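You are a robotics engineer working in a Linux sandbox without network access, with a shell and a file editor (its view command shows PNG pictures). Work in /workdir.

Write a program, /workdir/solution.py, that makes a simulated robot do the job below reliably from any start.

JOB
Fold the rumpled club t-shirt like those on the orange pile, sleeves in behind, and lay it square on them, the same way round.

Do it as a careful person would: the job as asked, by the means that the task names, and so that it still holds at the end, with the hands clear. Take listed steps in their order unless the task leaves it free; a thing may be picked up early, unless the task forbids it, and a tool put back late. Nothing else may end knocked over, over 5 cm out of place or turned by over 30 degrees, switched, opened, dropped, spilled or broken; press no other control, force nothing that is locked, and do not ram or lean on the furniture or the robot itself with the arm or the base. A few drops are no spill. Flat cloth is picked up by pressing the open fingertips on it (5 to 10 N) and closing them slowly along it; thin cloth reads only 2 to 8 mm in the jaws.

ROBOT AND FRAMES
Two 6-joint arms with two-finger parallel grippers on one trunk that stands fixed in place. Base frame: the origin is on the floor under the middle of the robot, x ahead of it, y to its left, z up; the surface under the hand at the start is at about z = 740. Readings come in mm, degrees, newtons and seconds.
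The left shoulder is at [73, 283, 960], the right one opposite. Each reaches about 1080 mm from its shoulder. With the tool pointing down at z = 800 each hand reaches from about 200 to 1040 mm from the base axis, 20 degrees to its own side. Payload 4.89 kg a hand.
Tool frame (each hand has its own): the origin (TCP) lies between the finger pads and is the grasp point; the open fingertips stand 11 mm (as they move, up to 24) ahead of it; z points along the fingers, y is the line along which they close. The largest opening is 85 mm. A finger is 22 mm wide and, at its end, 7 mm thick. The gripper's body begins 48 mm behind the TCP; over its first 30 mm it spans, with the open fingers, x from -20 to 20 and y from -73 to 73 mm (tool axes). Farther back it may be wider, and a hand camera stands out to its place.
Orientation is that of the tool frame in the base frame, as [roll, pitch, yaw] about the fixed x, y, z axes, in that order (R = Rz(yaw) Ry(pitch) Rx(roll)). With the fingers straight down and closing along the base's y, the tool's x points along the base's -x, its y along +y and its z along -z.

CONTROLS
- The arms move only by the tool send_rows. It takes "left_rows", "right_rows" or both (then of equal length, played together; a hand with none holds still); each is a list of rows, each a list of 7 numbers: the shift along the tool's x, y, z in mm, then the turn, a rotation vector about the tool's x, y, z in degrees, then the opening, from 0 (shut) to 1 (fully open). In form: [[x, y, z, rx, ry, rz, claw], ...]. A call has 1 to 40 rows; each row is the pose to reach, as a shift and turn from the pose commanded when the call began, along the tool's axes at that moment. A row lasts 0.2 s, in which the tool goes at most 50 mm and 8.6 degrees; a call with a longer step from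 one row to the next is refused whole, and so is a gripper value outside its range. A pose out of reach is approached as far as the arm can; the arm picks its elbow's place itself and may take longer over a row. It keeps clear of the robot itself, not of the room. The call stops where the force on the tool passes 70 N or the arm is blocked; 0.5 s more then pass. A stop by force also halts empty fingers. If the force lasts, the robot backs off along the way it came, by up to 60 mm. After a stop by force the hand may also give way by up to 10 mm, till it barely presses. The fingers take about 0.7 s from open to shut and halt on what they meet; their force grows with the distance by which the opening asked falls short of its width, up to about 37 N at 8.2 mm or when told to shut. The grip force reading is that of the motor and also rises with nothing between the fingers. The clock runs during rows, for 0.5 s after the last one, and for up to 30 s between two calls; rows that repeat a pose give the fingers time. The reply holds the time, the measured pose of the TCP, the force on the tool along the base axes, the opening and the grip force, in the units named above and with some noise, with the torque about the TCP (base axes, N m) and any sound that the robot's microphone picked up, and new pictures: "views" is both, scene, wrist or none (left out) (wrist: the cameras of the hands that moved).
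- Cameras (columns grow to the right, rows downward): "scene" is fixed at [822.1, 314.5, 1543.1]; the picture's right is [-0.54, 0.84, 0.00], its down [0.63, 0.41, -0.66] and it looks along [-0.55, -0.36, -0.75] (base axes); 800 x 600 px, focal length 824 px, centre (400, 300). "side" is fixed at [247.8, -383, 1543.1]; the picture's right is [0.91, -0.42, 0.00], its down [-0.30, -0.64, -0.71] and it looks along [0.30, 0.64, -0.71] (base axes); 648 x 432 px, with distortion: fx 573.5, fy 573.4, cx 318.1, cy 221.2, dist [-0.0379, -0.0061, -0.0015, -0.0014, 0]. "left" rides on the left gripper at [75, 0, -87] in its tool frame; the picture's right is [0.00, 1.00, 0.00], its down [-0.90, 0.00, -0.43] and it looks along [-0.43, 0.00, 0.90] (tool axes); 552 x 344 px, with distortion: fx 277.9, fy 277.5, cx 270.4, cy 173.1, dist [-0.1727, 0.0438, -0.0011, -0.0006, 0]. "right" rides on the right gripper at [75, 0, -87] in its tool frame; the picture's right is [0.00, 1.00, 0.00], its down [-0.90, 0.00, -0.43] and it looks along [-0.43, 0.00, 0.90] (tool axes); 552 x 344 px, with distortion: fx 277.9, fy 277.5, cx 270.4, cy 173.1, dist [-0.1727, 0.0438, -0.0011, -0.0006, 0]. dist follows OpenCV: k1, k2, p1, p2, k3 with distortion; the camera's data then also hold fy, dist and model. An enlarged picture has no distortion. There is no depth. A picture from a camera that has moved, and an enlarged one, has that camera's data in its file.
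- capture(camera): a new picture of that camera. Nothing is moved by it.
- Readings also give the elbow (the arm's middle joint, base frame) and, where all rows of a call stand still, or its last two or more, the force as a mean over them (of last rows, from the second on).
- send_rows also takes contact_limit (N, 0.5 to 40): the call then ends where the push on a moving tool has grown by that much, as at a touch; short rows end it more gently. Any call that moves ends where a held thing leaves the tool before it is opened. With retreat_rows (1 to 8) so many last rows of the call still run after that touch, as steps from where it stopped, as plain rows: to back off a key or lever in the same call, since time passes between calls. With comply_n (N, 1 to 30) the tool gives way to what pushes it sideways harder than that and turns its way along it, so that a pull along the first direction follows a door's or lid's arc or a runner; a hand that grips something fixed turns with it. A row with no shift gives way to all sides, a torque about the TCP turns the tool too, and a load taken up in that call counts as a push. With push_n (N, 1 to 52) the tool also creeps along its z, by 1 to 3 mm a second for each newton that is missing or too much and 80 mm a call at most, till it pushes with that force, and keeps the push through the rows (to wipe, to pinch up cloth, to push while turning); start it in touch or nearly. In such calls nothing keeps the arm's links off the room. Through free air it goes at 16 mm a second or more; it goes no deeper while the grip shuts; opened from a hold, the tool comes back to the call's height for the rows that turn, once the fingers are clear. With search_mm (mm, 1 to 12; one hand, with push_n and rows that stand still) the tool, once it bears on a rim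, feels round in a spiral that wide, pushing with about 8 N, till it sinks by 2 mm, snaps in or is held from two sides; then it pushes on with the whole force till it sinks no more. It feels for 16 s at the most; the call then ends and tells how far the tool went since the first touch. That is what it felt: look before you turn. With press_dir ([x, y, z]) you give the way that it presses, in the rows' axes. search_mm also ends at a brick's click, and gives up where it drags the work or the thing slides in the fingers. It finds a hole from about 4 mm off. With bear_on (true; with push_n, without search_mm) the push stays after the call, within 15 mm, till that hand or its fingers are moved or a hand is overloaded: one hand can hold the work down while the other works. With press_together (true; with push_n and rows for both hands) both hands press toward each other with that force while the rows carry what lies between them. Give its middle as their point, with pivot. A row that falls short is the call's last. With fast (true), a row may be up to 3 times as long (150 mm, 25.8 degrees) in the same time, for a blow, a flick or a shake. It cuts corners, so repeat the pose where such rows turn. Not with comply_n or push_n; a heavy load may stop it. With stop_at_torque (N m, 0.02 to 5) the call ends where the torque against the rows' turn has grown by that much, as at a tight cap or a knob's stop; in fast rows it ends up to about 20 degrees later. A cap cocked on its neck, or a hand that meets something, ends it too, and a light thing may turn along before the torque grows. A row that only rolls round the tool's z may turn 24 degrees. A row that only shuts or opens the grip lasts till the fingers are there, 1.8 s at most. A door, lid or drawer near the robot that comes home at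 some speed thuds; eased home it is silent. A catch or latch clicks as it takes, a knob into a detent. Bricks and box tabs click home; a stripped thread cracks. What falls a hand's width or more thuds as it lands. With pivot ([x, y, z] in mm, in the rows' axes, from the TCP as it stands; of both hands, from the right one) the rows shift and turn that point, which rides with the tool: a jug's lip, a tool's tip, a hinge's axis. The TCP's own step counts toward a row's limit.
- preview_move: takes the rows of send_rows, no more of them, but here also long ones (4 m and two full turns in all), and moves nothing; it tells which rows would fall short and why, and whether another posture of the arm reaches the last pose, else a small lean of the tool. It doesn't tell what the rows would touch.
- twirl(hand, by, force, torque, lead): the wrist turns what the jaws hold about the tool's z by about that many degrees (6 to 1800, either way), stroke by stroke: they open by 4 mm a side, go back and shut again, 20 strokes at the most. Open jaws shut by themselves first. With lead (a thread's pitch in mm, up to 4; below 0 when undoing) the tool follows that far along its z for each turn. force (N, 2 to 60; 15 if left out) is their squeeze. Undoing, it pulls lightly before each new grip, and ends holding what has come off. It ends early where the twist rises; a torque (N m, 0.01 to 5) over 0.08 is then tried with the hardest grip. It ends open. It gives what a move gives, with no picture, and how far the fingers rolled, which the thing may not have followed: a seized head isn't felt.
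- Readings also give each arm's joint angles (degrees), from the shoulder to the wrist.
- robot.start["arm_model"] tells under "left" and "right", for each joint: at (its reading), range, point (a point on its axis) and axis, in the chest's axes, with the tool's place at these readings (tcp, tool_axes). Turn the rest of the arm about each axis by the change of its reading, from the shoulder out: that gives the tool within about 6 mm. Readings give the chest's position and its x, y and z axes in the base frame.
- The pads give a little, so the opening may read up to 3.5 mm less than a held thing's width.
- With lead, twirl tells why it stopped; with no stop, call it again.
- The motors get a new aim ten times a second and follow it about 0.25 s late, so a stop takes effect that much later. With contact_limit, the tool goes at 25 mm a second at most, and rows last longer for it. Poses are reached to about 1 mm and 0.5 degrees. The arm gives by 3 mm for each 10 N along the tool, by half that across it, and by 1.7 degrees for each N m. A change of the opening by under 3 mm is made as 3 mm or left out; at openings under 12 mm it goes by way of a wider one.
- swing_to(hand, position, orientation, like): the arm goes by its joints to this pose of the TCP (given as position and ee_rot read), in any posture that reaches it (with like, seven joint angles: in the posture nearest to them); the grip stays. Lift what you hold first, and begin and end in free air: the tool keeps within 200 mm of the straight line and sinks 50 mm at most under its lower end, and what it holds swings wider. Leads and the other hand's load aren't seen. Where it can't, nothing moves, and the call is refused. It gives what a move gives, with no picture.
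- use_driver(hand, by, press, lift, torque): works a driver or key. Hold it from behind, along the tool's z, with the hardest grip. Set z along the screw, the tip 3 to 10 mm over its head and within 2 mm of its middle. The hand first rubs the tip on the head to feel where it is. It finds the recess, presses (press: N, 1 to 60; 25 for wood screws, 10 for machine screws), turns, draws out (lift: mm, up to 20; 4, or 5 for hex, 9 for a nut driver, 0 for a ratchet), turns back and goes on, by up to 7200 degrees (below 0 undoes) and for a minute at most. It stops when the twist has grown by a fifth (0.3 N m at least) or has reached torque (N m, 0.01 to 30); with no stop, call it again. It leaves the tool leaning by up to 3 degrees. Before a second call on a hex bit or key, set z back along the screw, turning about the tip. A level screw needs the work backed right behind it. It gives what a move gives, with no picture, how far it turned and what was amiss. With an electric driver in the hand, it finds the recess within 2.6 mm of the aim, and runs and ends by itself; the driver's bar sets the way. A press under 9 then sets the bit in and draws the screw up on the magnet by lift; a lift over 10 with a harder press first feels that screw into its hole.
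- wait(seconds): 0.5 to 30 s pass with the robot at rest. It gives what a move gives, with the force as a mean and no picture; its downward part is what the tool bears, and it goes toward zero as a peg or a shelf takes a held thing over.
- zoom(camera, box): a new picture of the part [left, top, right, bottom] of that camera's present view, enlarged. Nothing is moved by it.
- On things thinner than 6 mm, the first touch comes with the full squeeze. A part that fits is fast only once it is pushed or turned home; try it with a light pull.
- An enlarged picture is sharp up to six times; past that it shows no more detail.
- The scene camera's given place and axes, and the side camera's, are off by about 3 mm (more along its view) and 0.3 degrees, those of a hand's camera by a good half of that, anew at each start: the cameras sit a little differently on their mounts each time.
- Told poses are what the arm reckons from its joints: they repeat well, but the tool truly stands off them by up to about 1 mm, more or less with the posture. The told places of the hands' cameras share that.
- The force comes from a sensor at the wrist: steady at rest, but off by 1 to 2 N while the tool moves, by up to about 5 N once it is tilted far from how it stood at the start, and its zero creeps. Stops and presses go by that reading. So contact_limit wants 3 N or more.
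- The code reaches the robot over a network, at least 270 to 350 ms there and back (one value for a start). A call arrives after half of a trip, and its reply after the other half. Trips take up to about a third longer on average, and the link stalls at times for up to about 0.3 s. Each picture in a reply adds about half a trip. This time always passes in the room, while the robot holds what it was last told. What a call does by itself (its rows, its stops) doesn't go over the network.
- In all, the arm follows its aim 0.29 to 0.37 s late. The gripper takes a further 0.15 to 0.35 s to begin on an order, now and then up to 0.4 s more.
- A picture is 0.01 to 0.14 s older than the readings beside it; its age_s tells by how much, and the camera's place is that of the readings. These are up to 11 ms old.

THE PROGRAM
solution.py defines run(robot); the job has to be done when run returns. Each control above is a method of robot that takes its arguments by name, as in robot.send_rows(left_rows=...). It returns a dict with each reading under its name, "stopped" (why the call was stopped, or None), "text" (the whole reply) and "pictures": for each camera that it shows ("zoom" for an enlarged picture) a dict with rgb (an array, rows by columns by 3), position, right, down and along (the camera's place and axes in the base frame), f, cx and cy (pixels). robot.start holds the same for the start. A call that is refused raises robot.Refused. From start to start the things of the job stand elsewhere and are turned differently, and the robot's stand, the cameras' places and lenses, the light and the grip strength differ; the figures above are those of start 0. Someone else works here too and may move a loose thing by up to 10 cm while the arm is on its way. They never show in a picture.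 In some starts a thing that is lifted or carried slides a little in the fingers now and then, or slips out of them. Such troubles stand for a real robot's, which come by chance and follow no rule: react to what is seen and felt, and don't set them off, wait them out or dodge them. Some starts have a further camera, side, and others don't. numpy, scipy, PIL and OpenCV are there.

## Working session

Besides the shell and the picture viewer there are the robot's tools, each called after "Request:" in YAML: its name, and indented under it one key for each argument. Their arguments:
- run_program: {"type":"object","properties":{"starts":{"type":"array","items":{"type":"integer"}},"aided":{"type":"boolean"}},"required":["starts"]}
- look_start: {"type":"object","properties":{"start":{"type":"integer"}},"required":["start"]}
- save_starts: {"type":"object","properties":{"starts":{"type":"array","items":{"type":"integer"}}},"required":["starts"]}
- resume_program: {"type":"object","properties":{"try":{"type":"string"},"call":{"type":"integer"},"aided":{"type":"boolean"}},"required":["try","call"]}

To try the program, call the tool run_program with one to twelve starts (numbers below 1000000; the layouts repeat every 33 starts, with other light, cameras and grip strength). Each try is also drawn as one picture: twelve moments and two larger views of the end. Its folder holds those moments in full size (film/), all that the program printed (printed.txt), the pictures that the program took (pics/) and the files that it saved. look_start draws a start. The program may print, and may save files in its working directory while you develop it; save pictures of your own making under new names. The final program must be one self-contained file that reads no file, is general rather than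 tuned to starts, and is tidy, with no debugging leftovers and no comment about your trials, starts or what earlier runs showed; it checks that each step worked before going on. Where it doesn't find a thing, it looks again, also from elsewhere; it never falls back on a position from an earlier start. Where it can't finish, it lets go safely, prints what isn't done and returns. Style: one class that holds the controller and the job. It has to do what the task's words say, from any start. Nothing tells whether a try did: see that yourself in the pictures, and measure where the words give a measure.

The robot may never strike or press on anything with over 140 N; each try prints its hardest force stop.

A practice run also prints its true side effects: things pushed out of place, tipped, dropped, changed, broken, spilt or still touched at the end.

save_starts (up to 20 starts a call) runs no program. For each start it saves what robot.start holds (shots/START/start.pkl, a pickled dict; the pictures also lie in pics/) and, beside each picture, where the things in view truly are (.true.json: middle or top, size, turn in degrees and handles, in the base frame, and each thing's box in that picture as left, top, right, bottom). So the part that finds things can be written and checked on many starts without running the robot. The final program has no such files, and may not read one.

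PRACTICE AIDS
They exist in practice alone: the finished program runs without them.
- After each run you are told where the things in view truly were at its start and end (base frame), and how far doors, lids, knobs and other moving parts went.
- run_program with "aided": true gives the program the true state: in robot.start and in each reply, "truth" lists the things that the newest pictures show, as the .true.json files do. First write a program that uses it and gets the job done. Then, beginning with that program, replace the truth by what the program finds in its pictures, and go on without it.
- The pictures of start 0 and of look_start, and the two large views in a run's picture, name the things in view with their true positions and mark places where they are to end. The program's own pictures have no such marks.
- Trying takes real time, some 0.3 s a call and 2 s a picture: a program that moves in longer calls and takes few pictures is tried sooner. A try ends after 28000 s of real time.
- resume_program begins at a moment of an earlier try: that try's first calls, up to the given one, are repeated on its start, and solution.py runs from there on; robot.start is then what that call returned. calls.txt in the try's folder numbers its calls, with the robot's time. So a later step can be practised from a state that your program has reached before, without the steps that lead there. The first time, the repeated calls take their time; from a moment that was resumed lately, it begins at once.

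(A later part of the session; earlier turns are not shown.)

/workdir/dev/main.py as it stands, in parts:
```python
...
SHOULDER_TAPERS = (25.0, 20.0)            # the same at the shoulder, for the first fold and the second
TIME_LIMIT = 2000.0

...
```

```bash
cd /workdir/dev; sed -n '/=====/,$p' ../runs/026_start30/log.txt | grep -v joints | cut -c1-230 | head -40; sed -n '/=====/,$p' ../runs/026_start24/log.txt | grep -v joints| cut -c1-200 | head -50
```

```text
[30 26] =====
[30 26] EVENT stack
[32 31]   play 13   | l [556, 274, 868, -90, -3, 0] w52.3 g0 F[0, 0, 1] | r [553, 127, 868, 90, -3, 0] w52.1 g0 F[1, 0, 0]
[33 33]   play 1   | l [556, 274, 868, -90, -3, 0] w0.0 g26 F[0, 0, 1] | r [553, 127, 868, 90, -3, 0] w0.0 g26 F[0, 0, 0]
[35 40]   play 30   | l [490, -295, 1042, -89, -6, 0] w0.0 g27 F[0, 1, 0] | r [490, -443, 1040, 91, -6, 0] w0.0 g27 F[1, 1, 0]
[36 40]    preview left hand would fall short: row 14, 15, 16 (row 14: the arm would meet the other arm; short by 3.0 mm and 0.0 degrees; another posture of the arm reaches the last pose)
[37 40]    preview left hand would fall short: row 14, 15, 16 (row 14: the arm would meet the other arm; short by 6.0 mm and 0.0 degrees; another posture of the arm reaches the last pose)
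[38 40]    preview left hand would fall short: row 15, 16 (row 15: the arm would meet the other arm; short by 3.0 mm and 0.0 degrees; another posture of the arm reaches the last pose)
[40 46]   play 18   | l [264, -302, 791, -89, -6, 32] w0.0 g26 F[-1, 1, 2] | r [264, -445, 791, 91, -3, -33] w0.0 g26 F[2, 0, -1]
[41 48]   play 4   | l [264, -302, 794, -89, -6, 32] w41.5 g0 F[-1, 1, 1] | r [264, -445, 794, 91, -3, -33] w42.5 g0 F[2, 0, 0]
[42 48]    preview left hand would fall short: row 2, 3 (row 2: the arm would meet the other arm; short by 3.0 mm and 2.0 degrees; no clear posture reaches the last pose from here; it does with the tool turned by [-22.0, 21.0, 0.0
[43 48]    preview left hand would fall short: row 3, 4 (row 3: the arm would meet the other arm; short by 8.0 mm and 6.0 degrees; no clear posture reaches the last pose from here; it does with the tool turned by [-30.0, -1.0, 0.0
[44 48]    preview left hand would fall short: row 3, 4 (row 3: the arm would meet the other arm; short by 6.0 mm and 1.0 degrees; no clear posture reaches the last pose from here; it does with the tool turned by [0.0, 14.0, -5.0]
[45 48]    preview left hand would fall short: row 4 (row 4: the arm would meet the other arm; short by 10.0 mm and 3.0 degrees; another posture of the arm reaches the last pose)
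[46 48]    preview left hand would fall short: row 5, 6, 7 (row 5: the arm would meet the other arm; short by 7.0 mm and 5.0 degrees; no clear posture reaches the last pose from here; it does with the tool turned by [-1.0, 15.0, -
[48 53]   play 7   | l [254, -302, 870, -89, 34, 8] w41.5 g0 F[-2, 0, -1] | r [253, -446, 870, 91, 34, -9] w42.5 g0 F[1, -2, 1]
[50 58]   play 17   | r [252, -372, 1129, 0, 14, 0] w83.3 g0 F[0, -1, 0] | l [437, 420, 1050, 0, 0, 0] w82.8 g0 F[0, 0, 0]
[57 62]   play 4   | r [392, -372, 1130, 0, 14, 0] w83.3 g0 F[0, -1, 1] | l [440, 420, 1050, 0, 0, 0] w82.8 g0 F[0, 0, 1]
[62 62] print height 776.2333196607943
[30 27] =====
[32 33]   play 16   | l [351, 397, 906, -90, -3, 16] w49.2 g0 F[0, 0, 0] | r [348, 261, 904, 90, -3, -3] w50.3 g0 F[0, -1, 0]
[35 36]   play 2   | l [349, 398, 831, -90, -3, 16] w49.2 g0 F[0, -1, -1] | r [350, 262, 828, 90, -3, -3] w50.3 g0 F[0, 0, 0]
[36 38]   play 2   | l [350, 397, 787, -90, -3, 16] w49.2 g0 F[-1, -1, 0] | r [350, 262, 784, 90, -3, -3] w50.3 g0 F[-2, 0, 1]
[37 41]   play 10   | l [375, 398, 786, -90, -3, 16] w0.0 g25 F[-1, -1, -1] | r [375, 262, 784, 90, -3, -3] w0.0 g24 F[0, -1, 1]
[38 43]   play 4   | l [374, 398, 789, -90, -3, 16] w31.8 g0 F[0, -1, -1] | r [375, 262, 786, 90, -3, -3] w31.8 g0 F[0, 0, 0]
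[40 45]   play 5   | l [340, 398, 871, -90, 0, 0] w31.8 g0 F[0, -1, 0] | r [340, 262, 871, 90, 0, 0] w31.8 g0 F[0, 0, 0]
[42 47]   play 3   | l [354, 492, 902, -90, -3, 2] w50.3 g0 F[0, -1, -1] | r [355, 348, 902, 90, -3, -1] w50.0 g0 F[0, -1, 0]
[45 49]   play 2   | l [355, 492, 828, -90, -3, 2] w50.3 g0 F[0, -1, 0] | r [356, 349, 829, 90, -3, -2] w50.0 g0 F[-1, -1, 1]
[46 51]   play 2   | l [355, 492, 784, -90, -3, 2] w50.3 g0 F[0, -1, -1] | r [354, 348, 784, 90, -3, -2] w50.0 g0 F[0, -2, 1]
[47 54]   play 10   | l [380, 492, 784, -90, -3, 2] w0.0 g25 F[-1, 0, -1] | r [380, 348, 783, 90, -3, -2] w0.0 g25 F[-1, -1, 0]
[48 56]   play 4   | l [380, 492, 786, -90, -3, 2] w31.8 g0 F[0, -1, -1] | r [379, 348, 786, 90, -3, -2] w31.8 g0 F[-1, -1, 0]
[50 58]   play 3   | l [345, 491, 870, -90, 0, 0] w31.8 g0 F[0, 0, -1] | r [345, 348, 871, 90, 0, 0] w31.8 g0 F[-1, -1, 0]
```

```bash
cd /workdir/dev; sed -i 's/^TIME_LIMIT = 2000.0/TIME_LIMIT = 1600.0/' main.py; awk 'length>120{print FILENAME": "FNR}' main.py; (python3 mock.py 0 1 2 3 4 5 6 7 8 9 10 11 12 13 14 15 > m0.txt 2>&1 &) ; timeout 560 python3 mock.py 16 17 18 19 20 21 22 23 24 25 26 27 28 29 30 31 > m1.txt 2>&1; sleep 10; grep -v "^The shirt lies\|camera low" m0.txt m1.txt | cut -c1-260
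```

```text
m0.txt:0 place (300+134j) t 229 previews 62 lean 30 ['toss 730', 'hem 787', 'flap lr 3', 'flap lr 3', 'half 666', 'stack']
m0.txt:1 place (300+60j) t 231 previews 60 lean 30 ['toss 730', 'hem 787', 'flap lr 3', 'flap lr 3', 'half 666', 'stack']
m0.txt:2 place (392+234j) t 285 previews 69 lean 30 ['toss 822', 'hem 879', 'flap l 3', 'flap l 3', 'flap l 3', 'flap l 3', 'half 679', 'stack']
m0.txt:3 place (300+60j) t 234 previews 61 lean 30 ['toss 730', 'hem 787', 'flap lr 3', 'flap lr 3', 'half 666', 'stack']
m0.txt:4 place (341+60j) t 257 previews 68 lean 35 ['toss 771', 'hem 828', 'flap lr 3', 'flap l 3', 'flap l 3', 'half 707', 'stack']
m0.txt:5 place (300+60j) t 231 previews 60 lean 30 ['toss 730', 'hem 787', 'flap lr 3', 'flap lr 3', 'half 666', 'stack']
m0.txt:6 place (300+60j) t 231 previews 60 lean 30 ['toss 730', 'hem 787', 'flap lr 3', 'flap lr 3', 'half 666', 'stack']
m0.txt:7 place (300+60j) t 231 previews 60 lean 30 ['toss 730', 'hem 787', 'flap lr 3', 'flap lr 3', 'half 666', 'stack']
m0.txt:8 place (300+117j) t 231 previews 60 lean 30 ['toss 730', 'hem 787', 'flap lr 3', 'flap lr 3', 'half 666', 'stack']
m0.txt:9 place (300+130j) t 232 previews 62 lean 30 ['toss 730', 'hem 787', 'flap lr 3', 'flap lr 3', 'half 666', 'stack']
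m0.txt:10 place (300+198j) t 281 previews 68 lean 30 ['toss 730', 'hem 787', 'flap l 3', 'flap l 3', 'flap l 3', 'flap l 3', 'half 666', 'stack']
m0.txt:11 place (300+60j) t 232 previews 60 lean 30 ['toss 730', 'hem 787', 'flap lr 3', 'flap lr 3', 'half 666', 'stack']
m0.txt:12 place (300+111j) t 228 previews 60 lean 30 ['toss 730', 'hem 787', 'flap lr 3', 'flap lr 3', 'half 666', 'stack']
m0.txt:13 place (300+150j) t 256 previews 67 lean 30 ['toss 730', 'hem 787', 'flap lr 3', 'flap l 3', 'flap l 3', 'half 666', 'stack']
m0.txt:14 place (300+60j) t 230 previews 60 lean 31 ['toss 730', 'hem 787', 'flap lr 3', 'flap lr 3', 'half 666', 'stack']
m0.txt:15 place (493+366j) t 312 previews 75 lean 35 ['toss 893', 'hem 920', 'drag 60', 'flap l 3', 'flap l 3', 'flap l 3', 'flap l 3', 'half 660', 'stack']
m1.txt:16 place (300+125j) t 231 previews 61 lean 30 ['toss 730', 'hem 787', 'flap lr 3', 'flap lr 3', 'half 666', 'stack']
m1.txt:17 place (341+140j) t 256 previews 68 lean 35 ['toss 771', 'hem 828', 'flap lr 3', 'flap l 3', 'flap l 3', 'half 707', 'stack']
m1.txt:18 place (394+402j) t 289 previews 73 lean 35 ['toss 824', 'hem 881', 'flap l 3', 'flap l 3', 'flap l 3', 'flap l 3', 'half 560', 'stack']
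m1.txt:19 place (300+102j) t 232 previews 60 lean 30 ['toss 730', 'hem 787', 'flap lr 3', 'flap lr 3', 'half 666', 'stack']
m1.txt:20 place (300+156j) t 257 previews 67 lean 30 ['toss 730', 'hem 787', 'flap lr 3', 'flap l 3', 'flap l 3', 'half 666', 'stack']
m1.txt:21 place (347+215j) t 284 previews 69 lean 30 ['toss 777', 'hem 834', 'flap l 3', 'flap l 3', 'flap l 3', 'flap l 3', 'half 694', 'stack']
m1.txt:22 place (339+60j) t 258 previews 68 lean 35 ['toss 769', 'hem 826', 'flap lr 3', 'flap l 3', 'flap l 3', 'half 706', 'stack']
m1.txt:23 place (300+121j) t 231 previews 60 lean 30 ['toss 730', 'hem 787', 'flap lr 3', 'flap lr 3', 'half 666', 'stack']
m1.txt:24 place (300+346j) t 288 previews 70 lean 35 ['toss 730', 'hem 787', 'flap l 3', 'flap l 3', 'flap l 3', 'flap l 3', 'half 566', 'stack']
m1.txt:25 place (300+60j) t 231 previews 60 lean 44 ['toss 730', 'hem 787', 'flap lr 3', 'flap lr 3', 'half 666', 'stack']
m1.txt:26 place (346+60j) t 287 previews 72 lean 68 ['toss 776', 'hem 833', 'flap l 3', 'flap l 3', 'flap l 3', 'flap l 3', 'half 712', 'stack']
m1.txt:27 place (300+60j) t 232 previews 60 lean 30 ['toss 730', 'hem 787', 'flap lr 3', 'flap lr 3', 'half 666', 'stack']
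m1.txt:28 place (300+60j) t 234 previews 60 lean 35 ['toss 730', 'hem 787', 'flap lr 3', 'flap lr 3', 'half 666', 'stack']
m1.txt:29 place (300+60j) t 232 previews 60 lean 36 ['toss 730', 'hem 787', 'flap lr 3', 'flap lr 3', 'half 666', 'stack']
m1.txt:30 place (300+60j) t 235 previews 65 lean 35 ['toss 730', 'hem 787', 'flap lr 3', 'flap lr 3', 'half 666', 'stack']
m1.txt:31 place (384+121j) t 257 previews 69 lean 35 ['toss 814', 'hem 871', 'flap lr 3', 'flap l 3', 'flap l 3', 'half 750', 'stack']
```

```bash
cd /workdir/dev; cp main.py main_v8.py; cp main.py ../solution.py; python3 -m pyflakes ../solution.py 2>/dev/null
```

```text
(no output)
```

Request:
run_program:
  starts: [32,55,57,58,59,62,63,165,170,174,178,182]

```text
start 32: the program ran to its end; ended at 427 s after 386 calls; force stops 0; side effects: none; picture: runs/027_start32/film.png
truly, at the start (base frame, mm): orange t-shirt middle [498.0, -201.0, 770.0], its own corners (two of the hem, then the upper outer ends) [[427.0, -164.0, 742.0], [481.0, -227.0, 745.0], [468.0, -282.0, 741.0], [464.0, -102.0, 741.0]], the middle of its top edge [589.0, -246.0, 749.0], 18% lying open; folded orange t-shirt middle [487.0, -471.0, 771.0], turned -81.0 degrees; folded orange t-shirt middle [499.0, -459.0, 750.0], turned -84.0 degrees
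truly, at the end (base frame, mm): orange t-shirt middle [485.0, -474.0, 795.0], its own corners (two of the hem, then the upper outer ends) [[600.0, -419.0, 792.0], [604.0, -498.0, 790.0], [475.0, -470.0, 791.0], [470.0, -492.0, 786.0]], the middle of its top edge [603.0, -449.0, 796.0], 26% lying open; folded orange t-shirt middle [487.0, -471.0, 771.0], turned -81.0 degrees; folded orange t-shirt middle [499.0, -459.0, 750.0], turned -84.0 degrees
Trying again: a hand cannot reach its goal.
Trying again: a hand cannot reach its goal.
Trying again: a hand cannot reach its goal.
Trying again: a hand cannot reach its goal.
Trying again: a hand cannot reach its goal.
Trying again: a hand cannot reach its goal.
Trying again: a hand cannot reach its goal.
Trying again: a hand cannot reach its goal.
Trying again: a hand cannot reach its goal.
Not done: the shirt is not folded neatly on the pile (a hand cannot reach its goal).

start 55: the program ran to its end; ended at 438 s after 356 calls; force stops 0; side effects: none; picture: runs/027_start55/film.png
truly, at the start (base frame, mm): orange t-shirt middle [545.0, -90.0, 770.0], its own corners (two of the hem, then the upper outer ends) [[471.0, -60.0, 742.0], [531.0, -117.0, 745.0], [523.0, -173.0, 741.0], [501.0, 6.0, 741.0]], the middle of its top edge [640.0, -126.0, 749.0], 18% lying open; folded orange t-shirt middle [492.0, -428.0, 771.0], turned -95.0 degrees; folded orange t-shirt middle [501.0, -429.0, 750.0], turned -97.0 degrees
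truly, at the end (base frame, mm): orange t-shirt middle [489.0, -426.0, 794.0], its own corners (two of the hem, then the upper outer ends) [[617.0, -400.0, 804.0], [595.0, -475.0, 786.0], [515.0, -360.0, 802.0], [527.0, -480.0, 791.0]], the middle of its top edge [599.0, -450.0, 794.0], 25% lying open; folded orange t-shirt middle [492.0, -428.0, 771.0], turned -95.0 degrees; folded orange t-shirt middle [501.0, -429.0, 750.0], turned -97.0 degrees
The shirt lies folded on the pile.

start 57: the program ran to its end; ended at 1343 s after 1108 calls; force stops 2, the hardest at 70 N; side effects: none; picture: runs/027_start57/film.png
truly, at the start (base frame, mm): orange t-shirt middle [510.0, 255.0, 770.0], its own corners (two of the hem, then the upper outer ends) [[444.0, 301.0, 742.0], [489.0, 232.0, 745.0], [469.0, 179.0, 741.0], [489.0, 358.0, 741.0]], the middle of its top edge [594.0, 198.0, 749.0], 18% lying open; folded orange t-shirt middle [535.0, -96.0, 771.0], turned -118.0 degrees; folded orange t-shirt middle [545.0, -92.0, 750.0], turned -121.0 degrees
truly, at the end (base frame, mm): orange t-shirt middle [532.0, -93.0, 796.0], its own corners (two of the hem, then the upper outer ends) [[692.0, -102.0, 783.0], [603.0, -224.0, 786.0], [551.0, -110.0, 790.0], [511.0, -34.0, 789.0]], the middle of its top edge [625.0, -132.0, 789.0], 28% lying open; folded orange t-shirt middle [535.0, -96.0, 771.0], turned -118.0 degrees; folded orange t-shirt middle [545.0, -92.0, 750.0], turned -121.0 degrees
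Trying again: stopped in row 1 (left hand): the force on the tool passed its limit at 70 N (the readings are from after the stop); the commanded pose is now the measured one.
Trying again: stopped in row 9 (left hand): the force on the tool passed its limit at 70 N (the readings are from after the stop); the commanded pose is now the measured one.
Trying again: the left hand fell short.
Trying again: the right hand holds no cloth.
Trying again: stopped in row 4 (left hand): the arm was blocked (arm near the other arm); the commanded pose is now the measured one.
Trying again: stopped in row 3 (left hand): the arm was blocked (arm near the other arm); the commanded pose is now the measured one.
Trying again: there is no place in reach to lay the shirt out.
Trying again: stopped in row 4 (left hand): the arm was blocked (arm near the other arm); the commanded pose is now the measured one.
Not done: the shirt is not folded neatly on the pile (it lies there, but not as neatly as the others).

start 58: the program ran to its end; ended at 259 s after 217 calls; force stops 0; side effects: none; picture: runs/027_start58/film.png
truly, at the start (base frame, mm): orange t-shirt middle [606.0, -46.0, 770.0], its own corners (two of the hem, then the upper outer ends) [[527.0, -33.0, 742.0], [598.0, -76.0, 745.0], [603.0, -132.0, 741.0], [543.0, 37.0, 741.0]], the middle of its top edge [707.0, -61.0, 749.0], 18% lying open; folded orange t-shirt middle [602.0, -418.0, 771.0], turned -99.0 degrees; folded orange t-shirt middle [611.0, -422.0, 750.0], turned -102.0 degrees
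truly, at the end (base frame, mm): orange t-shirt middle [602.0, -411.0, 796.0], its own corners (two of the hem, then the upper outer ends) [[709.0, -406.0, 787.0], [704.0, -464.0, 786.0], [637.0, -356.0, 805.0], [610.0, -438.0, 796.0]], the middle of its top edge [716.0, -423.0, 786.0], 25% lying open; folded orange t-shirt middle [602.0, -418.0, 771.0], turned -99.0 degrees; folded orange t-shirt middle [611.0, -422.0, 750.0], turned -102.0 degrees
The shirt lies folded on the pile.

start 59: the program ran to its end; ended at 444 s after 331 calls; force stops 0; side effects: none; picture: runs/027_start59/film.png
truly, at the start (base frame, mm): orange t-shirt middle [628.0, -105.0, 770.0], its own corners (two of the hem, then the upper outer ends) [[550.0, -86.0, 742.0], [618.0, -134.0, 745.0], [617.0, -191.0, 741.0], [572.0, -17.0, 741.0]], the middle of its top edge [727.0, -129.0, 749.0], 18% lying open; folded orange t-shirt middle [653.0, -513.0, 771.0], turned -98.0 degrees; folded orange t-shirt middle [663.0, -517.0, 750.0], turned -101.0 degrees
truly, at the end (base frame, mm): orange t-shirt middle [643.0, -503.0, 795.0], its own corners (two of the hem, then the upper outer ends) [[747.0, -503.0, 789.0], [744.0, -559.0, 793.0], [676.0, -446.0, 799.0], [627.0, -477.0, 790.0]], the middle of its top edge [761.0, -512.0, 791.0], 25% lying open; folded orange t-shirt middle [653.0, -513.0, 771.0], turned -98.0 degrees; folded orange t-shirt middle [663.0, -517.0, 750.0], turned -101.0 degrees
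The shirt lies folded on the pile.

start 62: the program ran to its end; ended at 278 s after 214 calls; force stops 0; side effects: none; picture: runs/027_start62/film.png
truly, at the start (base frame, mm): orange t-shirt middle [553.0, 19.0, 770.0], its own corners (two of the hem, then the upper outer ends) [[484.0, 61.0, 742.0], [534.0, -6.0, 745.0], [516.0, -60.0, 741.0], [525.0, 120.0, 741.0]], the middle of its top edge [640.0, -34.0, 749.0], 18% lying open; folded orange t-shirt middle [590.0, -359.0, 771.0], turned -107.0 degrees; folded orange t-shirt middle [599.0, -359.0, 750.0], turned -110.0 degrees
truly, at the end (base frame, mm): orange t-shirt middle [590.0, -355.0, 795.0], its own corners (two of the hem, then the upper outer ends) [[716.0, -364.0, 785.0], [698.0, -432.0, 786.0], [648.0, -317.0, 804.0], [606.0, -396.0, 797.0]], the middle of its top edge [697.0, -402.0, 795.0], 26% lying open; folded orange t-shirt middle [590.0, -359.0, 771.0], turned -107.0 degrees; folded orange t-shirt middle [599.0, -359.0, 750.0], turned -110.0 degrees
The shirt lies folded on the pile.

start 63: the program ran to its end; ended at 279 s after 230 calls; force stops 0; side effects: none; picture: runs/027_start63/film.png
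truly, at the start (base frame, mm): orange t-shirt middle [526.0, -86.0, 770.0], its own corners (two of the hem, then the upper outer ends) [[454.0, -52.0, 742.0], [510.0, -112.0, 745.0], [499.0, -168.0, 741.0], [488.0, 12.0, 741.0]], the middle of its top edge [619.0, -128.0, 749.0], 18% lying open; folded orange t-shirt middle [362.0, -372.0, 771.0], turned -89.0 degrees; folded orange t-shirt middle [370.0, -367.0, 750.0], turned -91.0 degrees
truly, at the end (base frame, mm): orange t-shirt middle [348.0, -367.0, 795.0], its own corners (two of the hem, then the upper outer ends) [[463.0, -336.0, 788.0], [446.0, -406.0, 798.0], [363.0, -316.0, 799.0], [342.0, -391.0, 786.0]], the middle of its top edge [469.0, -360.0, 785.0], 25% lying open; folded orange t-shirt middle [361.0, -372.0, 771.0], turned -89.0 degrees; folded orange t-shirt middle [370.0, -367.0, 750.0], turned -91.0 degrees
The shirt lies folded on the pile.

start 165: the program ran to its end; ended at 268 s after 212 calls; force stops 0; side effects: none; picture: runs/027_start165/film.png
truly, at the start (base frame, mm): orange t-shirt middle [500.0, -5.0, 770.0], its own corners (two of the hem, then the upper outer ends) [[428.0, 30.0, 742.0], [484.0, -31.0, 745.0], [472.0, -87.0, 741.0], [463.0, 93.0, 741.0]], the middle of its top edge [592.0, -48.0, 749.0], 17% lying open; folded orange t-shirt middle [430.0, -277.0, 771.0], turned -68.0 degrees; folded orange t-shirt middle [438.0, -266.0, 750.0], turned -71.0 degrees
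truly, at the end (base frame, mm): orange t-shirt middle [424.0, -273.0, 794.0], its own corners (two of the hem, then the upper outer ends) [[528.0, -193.0, 786.0], [548.0, -261.0, 790.0], [449.0, -235.0, 796.0], [435.0, -277.0, 786.0]], the middle of its top edge [526.0, -216.0, 789.0], 26% lying open; folded orange t-shirt middle [430.0, -277.0, 771.0], turned -68.0 degrees; folded orange t-shirt middle [438.0, -266.0, 750.0], turned -71.0 degrees
The shirt lies folded on the pile.

start 170: the program ran to its end; ended at 262 s after 213 calls; force stops 0; side effects: none; picture: runs/027_start170/film.png
truly, at the start (base frame, mm): orange t-shirt middle [471.0, -42.0, 770.0], its own corners (two of the hem, then the upper outer ends) [[394.0, -23.0, 742.0], [460.0, -71.0, 745.0], [460.0, -128.0, 741.0], [415.0, 46.0, 741.0]], the middle of its top edge [570.0, -66.0, 749.0], 18% lying open; folded orange t-shirt middle [442.0, -366.0, 771.0], turned -94.0 degrees; folded orange t-shirt middle [451.0, -367.0, 750.0], turned -97.0 degrees
truly, at the end (base frame, mm): orange t-shirt middle [445.0, -362.0, 794.0], its own corners (two of the hem, then the upper outer ends) [[558.0, -331.0, 783.0], [554.0, -426.0, 791.0], [492.0, -343.0, 791.0], [475.0, -403.0, 789.0]], the middle of its top edge [566.0, -357.0, 786.0], 27% lying open; folded orange t-shirt middle [442.0, -366.0, 771.0], turned -94.0 degrees; folded orange t-shirt middle [451.0, -367.0, 750.0], turned -97.0 degrees
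The shirt lies folded on the pile.

start 174: the program ran to its end; ended at 247 s after 212 calls; force stops 0; side effects: none; picture: runs/027_start174/film.png
truly, at the start (base frame, mm): orange t-shirt middle [523.0, 168.0, 770.0], its own corners (two of the hem, then the upper outer ends) [[445.0, 186.0, 742.0], [513.0, 139.0, 745.0], [515.0, 82.0, 741.0], [464.0, 255.0, 741.0]], the middle of its top edge [623.0, 148.0, 749.0], 18% lying open; folded orange t-shirt middle [559.0, -253.0, 771.0], turned -58.0 degrees; folded orange t-shirt middle [565.0, -244.0, 750.0], turned -61.0 degrees
truly, at the end (base frame, mm): orange t-shirt middle [558.0, -254.0, 793.0], its own corners (two of the hem, then the upper outer ends) [[644.0, -161.0, 796.0], [692.0, -231.0, 793.0], [565.0, -205.0, 794.0], [599.0, -285.0, 794.0]], the middle of its top edge [654.0, -181.0, 795.0], 27% lying open; folded orange t-shirt middle [559.0, -253.0, 771.0], turned -58.0 degrees; folded orange t-shirt middle [565.0, -244.0, 750.0], turned -61.0 degrees
The shirt lies folded on the pile.

start 178: the program ran to its end; ended at 836 s after 654 calls; force stops 0; side effects: none; picture: runs/027_start178/film.png
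truly, at the start (base frame, mm): orange t-shirt middle [495.0, 17.0, 770.0], its own corners (two of the hem, then the upper outer ends) [[415.0, 26.0, 742.0], [488.0, -14.0, 745.0], [495.0, -70.0, 741.0], [427.0, 97.0, 741.0]], the middle of its top edge [596.0, 6.0, 749.0], 18% lying open; folded orange t-shirt middle [437.0, -286.0, 771.0], turned -100.0 degrees; folded orange t-shirt middle [447.0, -290.0, 750.0], turned -102.0 degrees
truly, at the end (base frame, mm): orange t-shirt middle [435.0, -285.0, 795.0], its own corners (two of the hem, then the upper outer ends) [[564.0, -268.0, 779.0], [531.0, -347.0, 801.0], [470.0, -250.0, 805.0], [423.0, -278.0, 786.0]], the middle of its top edge [554.0, -309.0, 797.0], 26% lying open; folded orange t-shirt middle [437.0, -286.0, 771.0], turned -100.0 degrees; folded orange t-shirt middle [447.0, -290.0, 750.0], turned -102.0 degrees
The shirt lies folded on the pile.

start 182: the program ran to its end; ended at 255 s after 214 calls; force stops 0; side effects: none; picture: runs/027_start182/film.png
truly, at the start (base frame, mm): orange t-shirt middle [620.0, 114.0, 770.0], its own corners (two of the hem, then the upper outer ends) [[541.0, 127.0, 742.0], [612.0, 84.0, 745.0], [616.0, 28.0, 741.0], [557.0, 197.0, 741.0]], the middle of its top edge [721.0, 99.0, 749.0], 17% lying open; folded orange t-shirt middle [504.0, -303.0, 771.0], turned -103.0 degrees; folded orange t-shirt middle [514.0, -305.0, 750.0], turned -106.0 degrees
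truly, at the end (base frame, mm): orange t-shirt middle [504.0, -299.0, 795.0], its own corners (two of the hem, then the upper outer ends) [[628.0, -307.0, 786.0], [607.0, -371.0, 787.0], [563.0, -263.0, 796.0], [517.0, -319.0, 790.0]], the middle of its top edge [618.0, -324.0, 788.0], 25% lying open; folded orange t-shirt middle [504.0, -303.0, 771.0], turned -103.0 degrees; folded orange t-shirt middle [514.0, -305.0, 750.0], turned -106.0 degrees
The shirt lies folded on the pile.
```

```bash
cd /workdir/dev; ls; ls ..; wc -l main.py; cat rp.py; cmp main.py ../solution.py && echo same
```

```text
arms.py
base0.py
build.sh
devtail.py
e1.py
e2.py
e3.py
e4.py
e5.py
e6.py
e7.py
ev.sh
fit.py
fit2.py
fit3.py
fit4.py
flaps.pkl
fr.py
layouts.json
m0.txt
m1.py
m1.txt
m2.txt
m_0.txt
m_10.txt
m_15.txt
m_20.txt
m_21.txt
m_22.txt
m_23.txt
m_24.txt
m_25.txt
m_26.txt
m_27.txt
m_28.txt
m_29.txt
m_30.txt
m_31.txt
m_5.txt
main.py
main_v1.py
main_v2.py
main_v3.py
main_v4.py
main_v5.py
main_v6.py
main_v7.py
main_v8.py
meas.py
mkvar.py
mock.py
o1.txt
o2.txt
pr.py
probe.pkl
probe.py
probe2.py
probe3.py
probe4.py
rp.py
rp2.py
show.py
stereo.py
t1.py
t10.py
t11.py
t12.py
t13.py
t14.py
t15.py
t16.py
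t17.py
t2.py
t3.py
t4.py
t5.py
t6.py
t7.py
t8.py
t9.py
t_hem.py
tab.py
util.py
var.py
vs.py
x1.py
x2.py
x3.py
x4.py
dev
pics
runs
shots
solution.py
start0
1125 main.py
import sys,re
from util import *
# rp.py run starts cols size [mode shirt|pile] [half]
def charts(run,k):
    out=[]
    for f in sorted(glob.glob(f'../runs/{run}_start{k}/pics/*zoom*.json'),key=lambda f:int(re.match(r'\d+',os.path.basename(f)).group())):
        d=json.load(open(f))
        if d['f']<330 or not out: out.append([])
        out[-1].append((f,d))
    return out
def draw(ch,z,half,S,c=None):
    if c is None:
        cs=[]
        for f,d in ch[1:] or ch:
            r=np.array(d['along'])+(276-d['cx'])/d['f']*np.array(d['right'])+(172-d['cy'])/d['f']*np.array(d['down']); e=np.array(d['position'])
            cs.append(e+r*(z-e[2])/r[2])
        c=np.mean(cs,0)
    im=None
    for f,d in ch:
        p=load_pic(f.replace('.json','.png')); o=ortho(p,z,(c[0]-half,c[0]+half),(c[1]-half,c[1]+half),2*half/S)[:S,:S]
        if im is None: im=o
        else:
            m=cv2.erode((o.sum(2)>0).astype(np.uint8),np.ones((3,3),np.uint8))>0; im[m]=o[m]
    return im,c
if __name__=='__main__':
    a=sys.argv; ims=[];lab=[]; mode=a[5] if len(a)>5 else 'shirt'
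    for k in a[2].split(','):
        chs=[c for c in charts(a[1],k) if len(c)>1]
        times=[float(l.split()[1]) for l in open(f'../runs/{a[1]}_start{k}/calls.txt') if 'zoom' in l]
        allc=charts(a[1],k); idx=np.cumsum([0]+[len(c) for c in allc])
        sel=[(c,times[min(i,len(times)-1)]) for c,i in zip(allc,idx) if len(c)>1 and (c[0][1]['position'][2]>1330)==(mode=='shirt')]
        if mode=='end': sel=sel[-1:]
        if mode=='stacks': sel=[s for p,s in zip(sel,sel[1:]) if np.linalg.norm(np.array(p[0][0][1]['position'])-s[0][0][1]['position'])<2 and s[1]-p[1]<4 and s[1]>60]
        for c,t in sel:
            im,ce=draw(c,746 if mode=='shirt' else 795,int(a[6]) if len(a)>6 else 380,int(a[4])); ims.append(im); lab.append(f'{k} {t:.0f}s {ce[0]:.0f},{ce[1]:.0f}')
    save('../pics/a.png',montage(ims,int(a[3]),lab))
same
```

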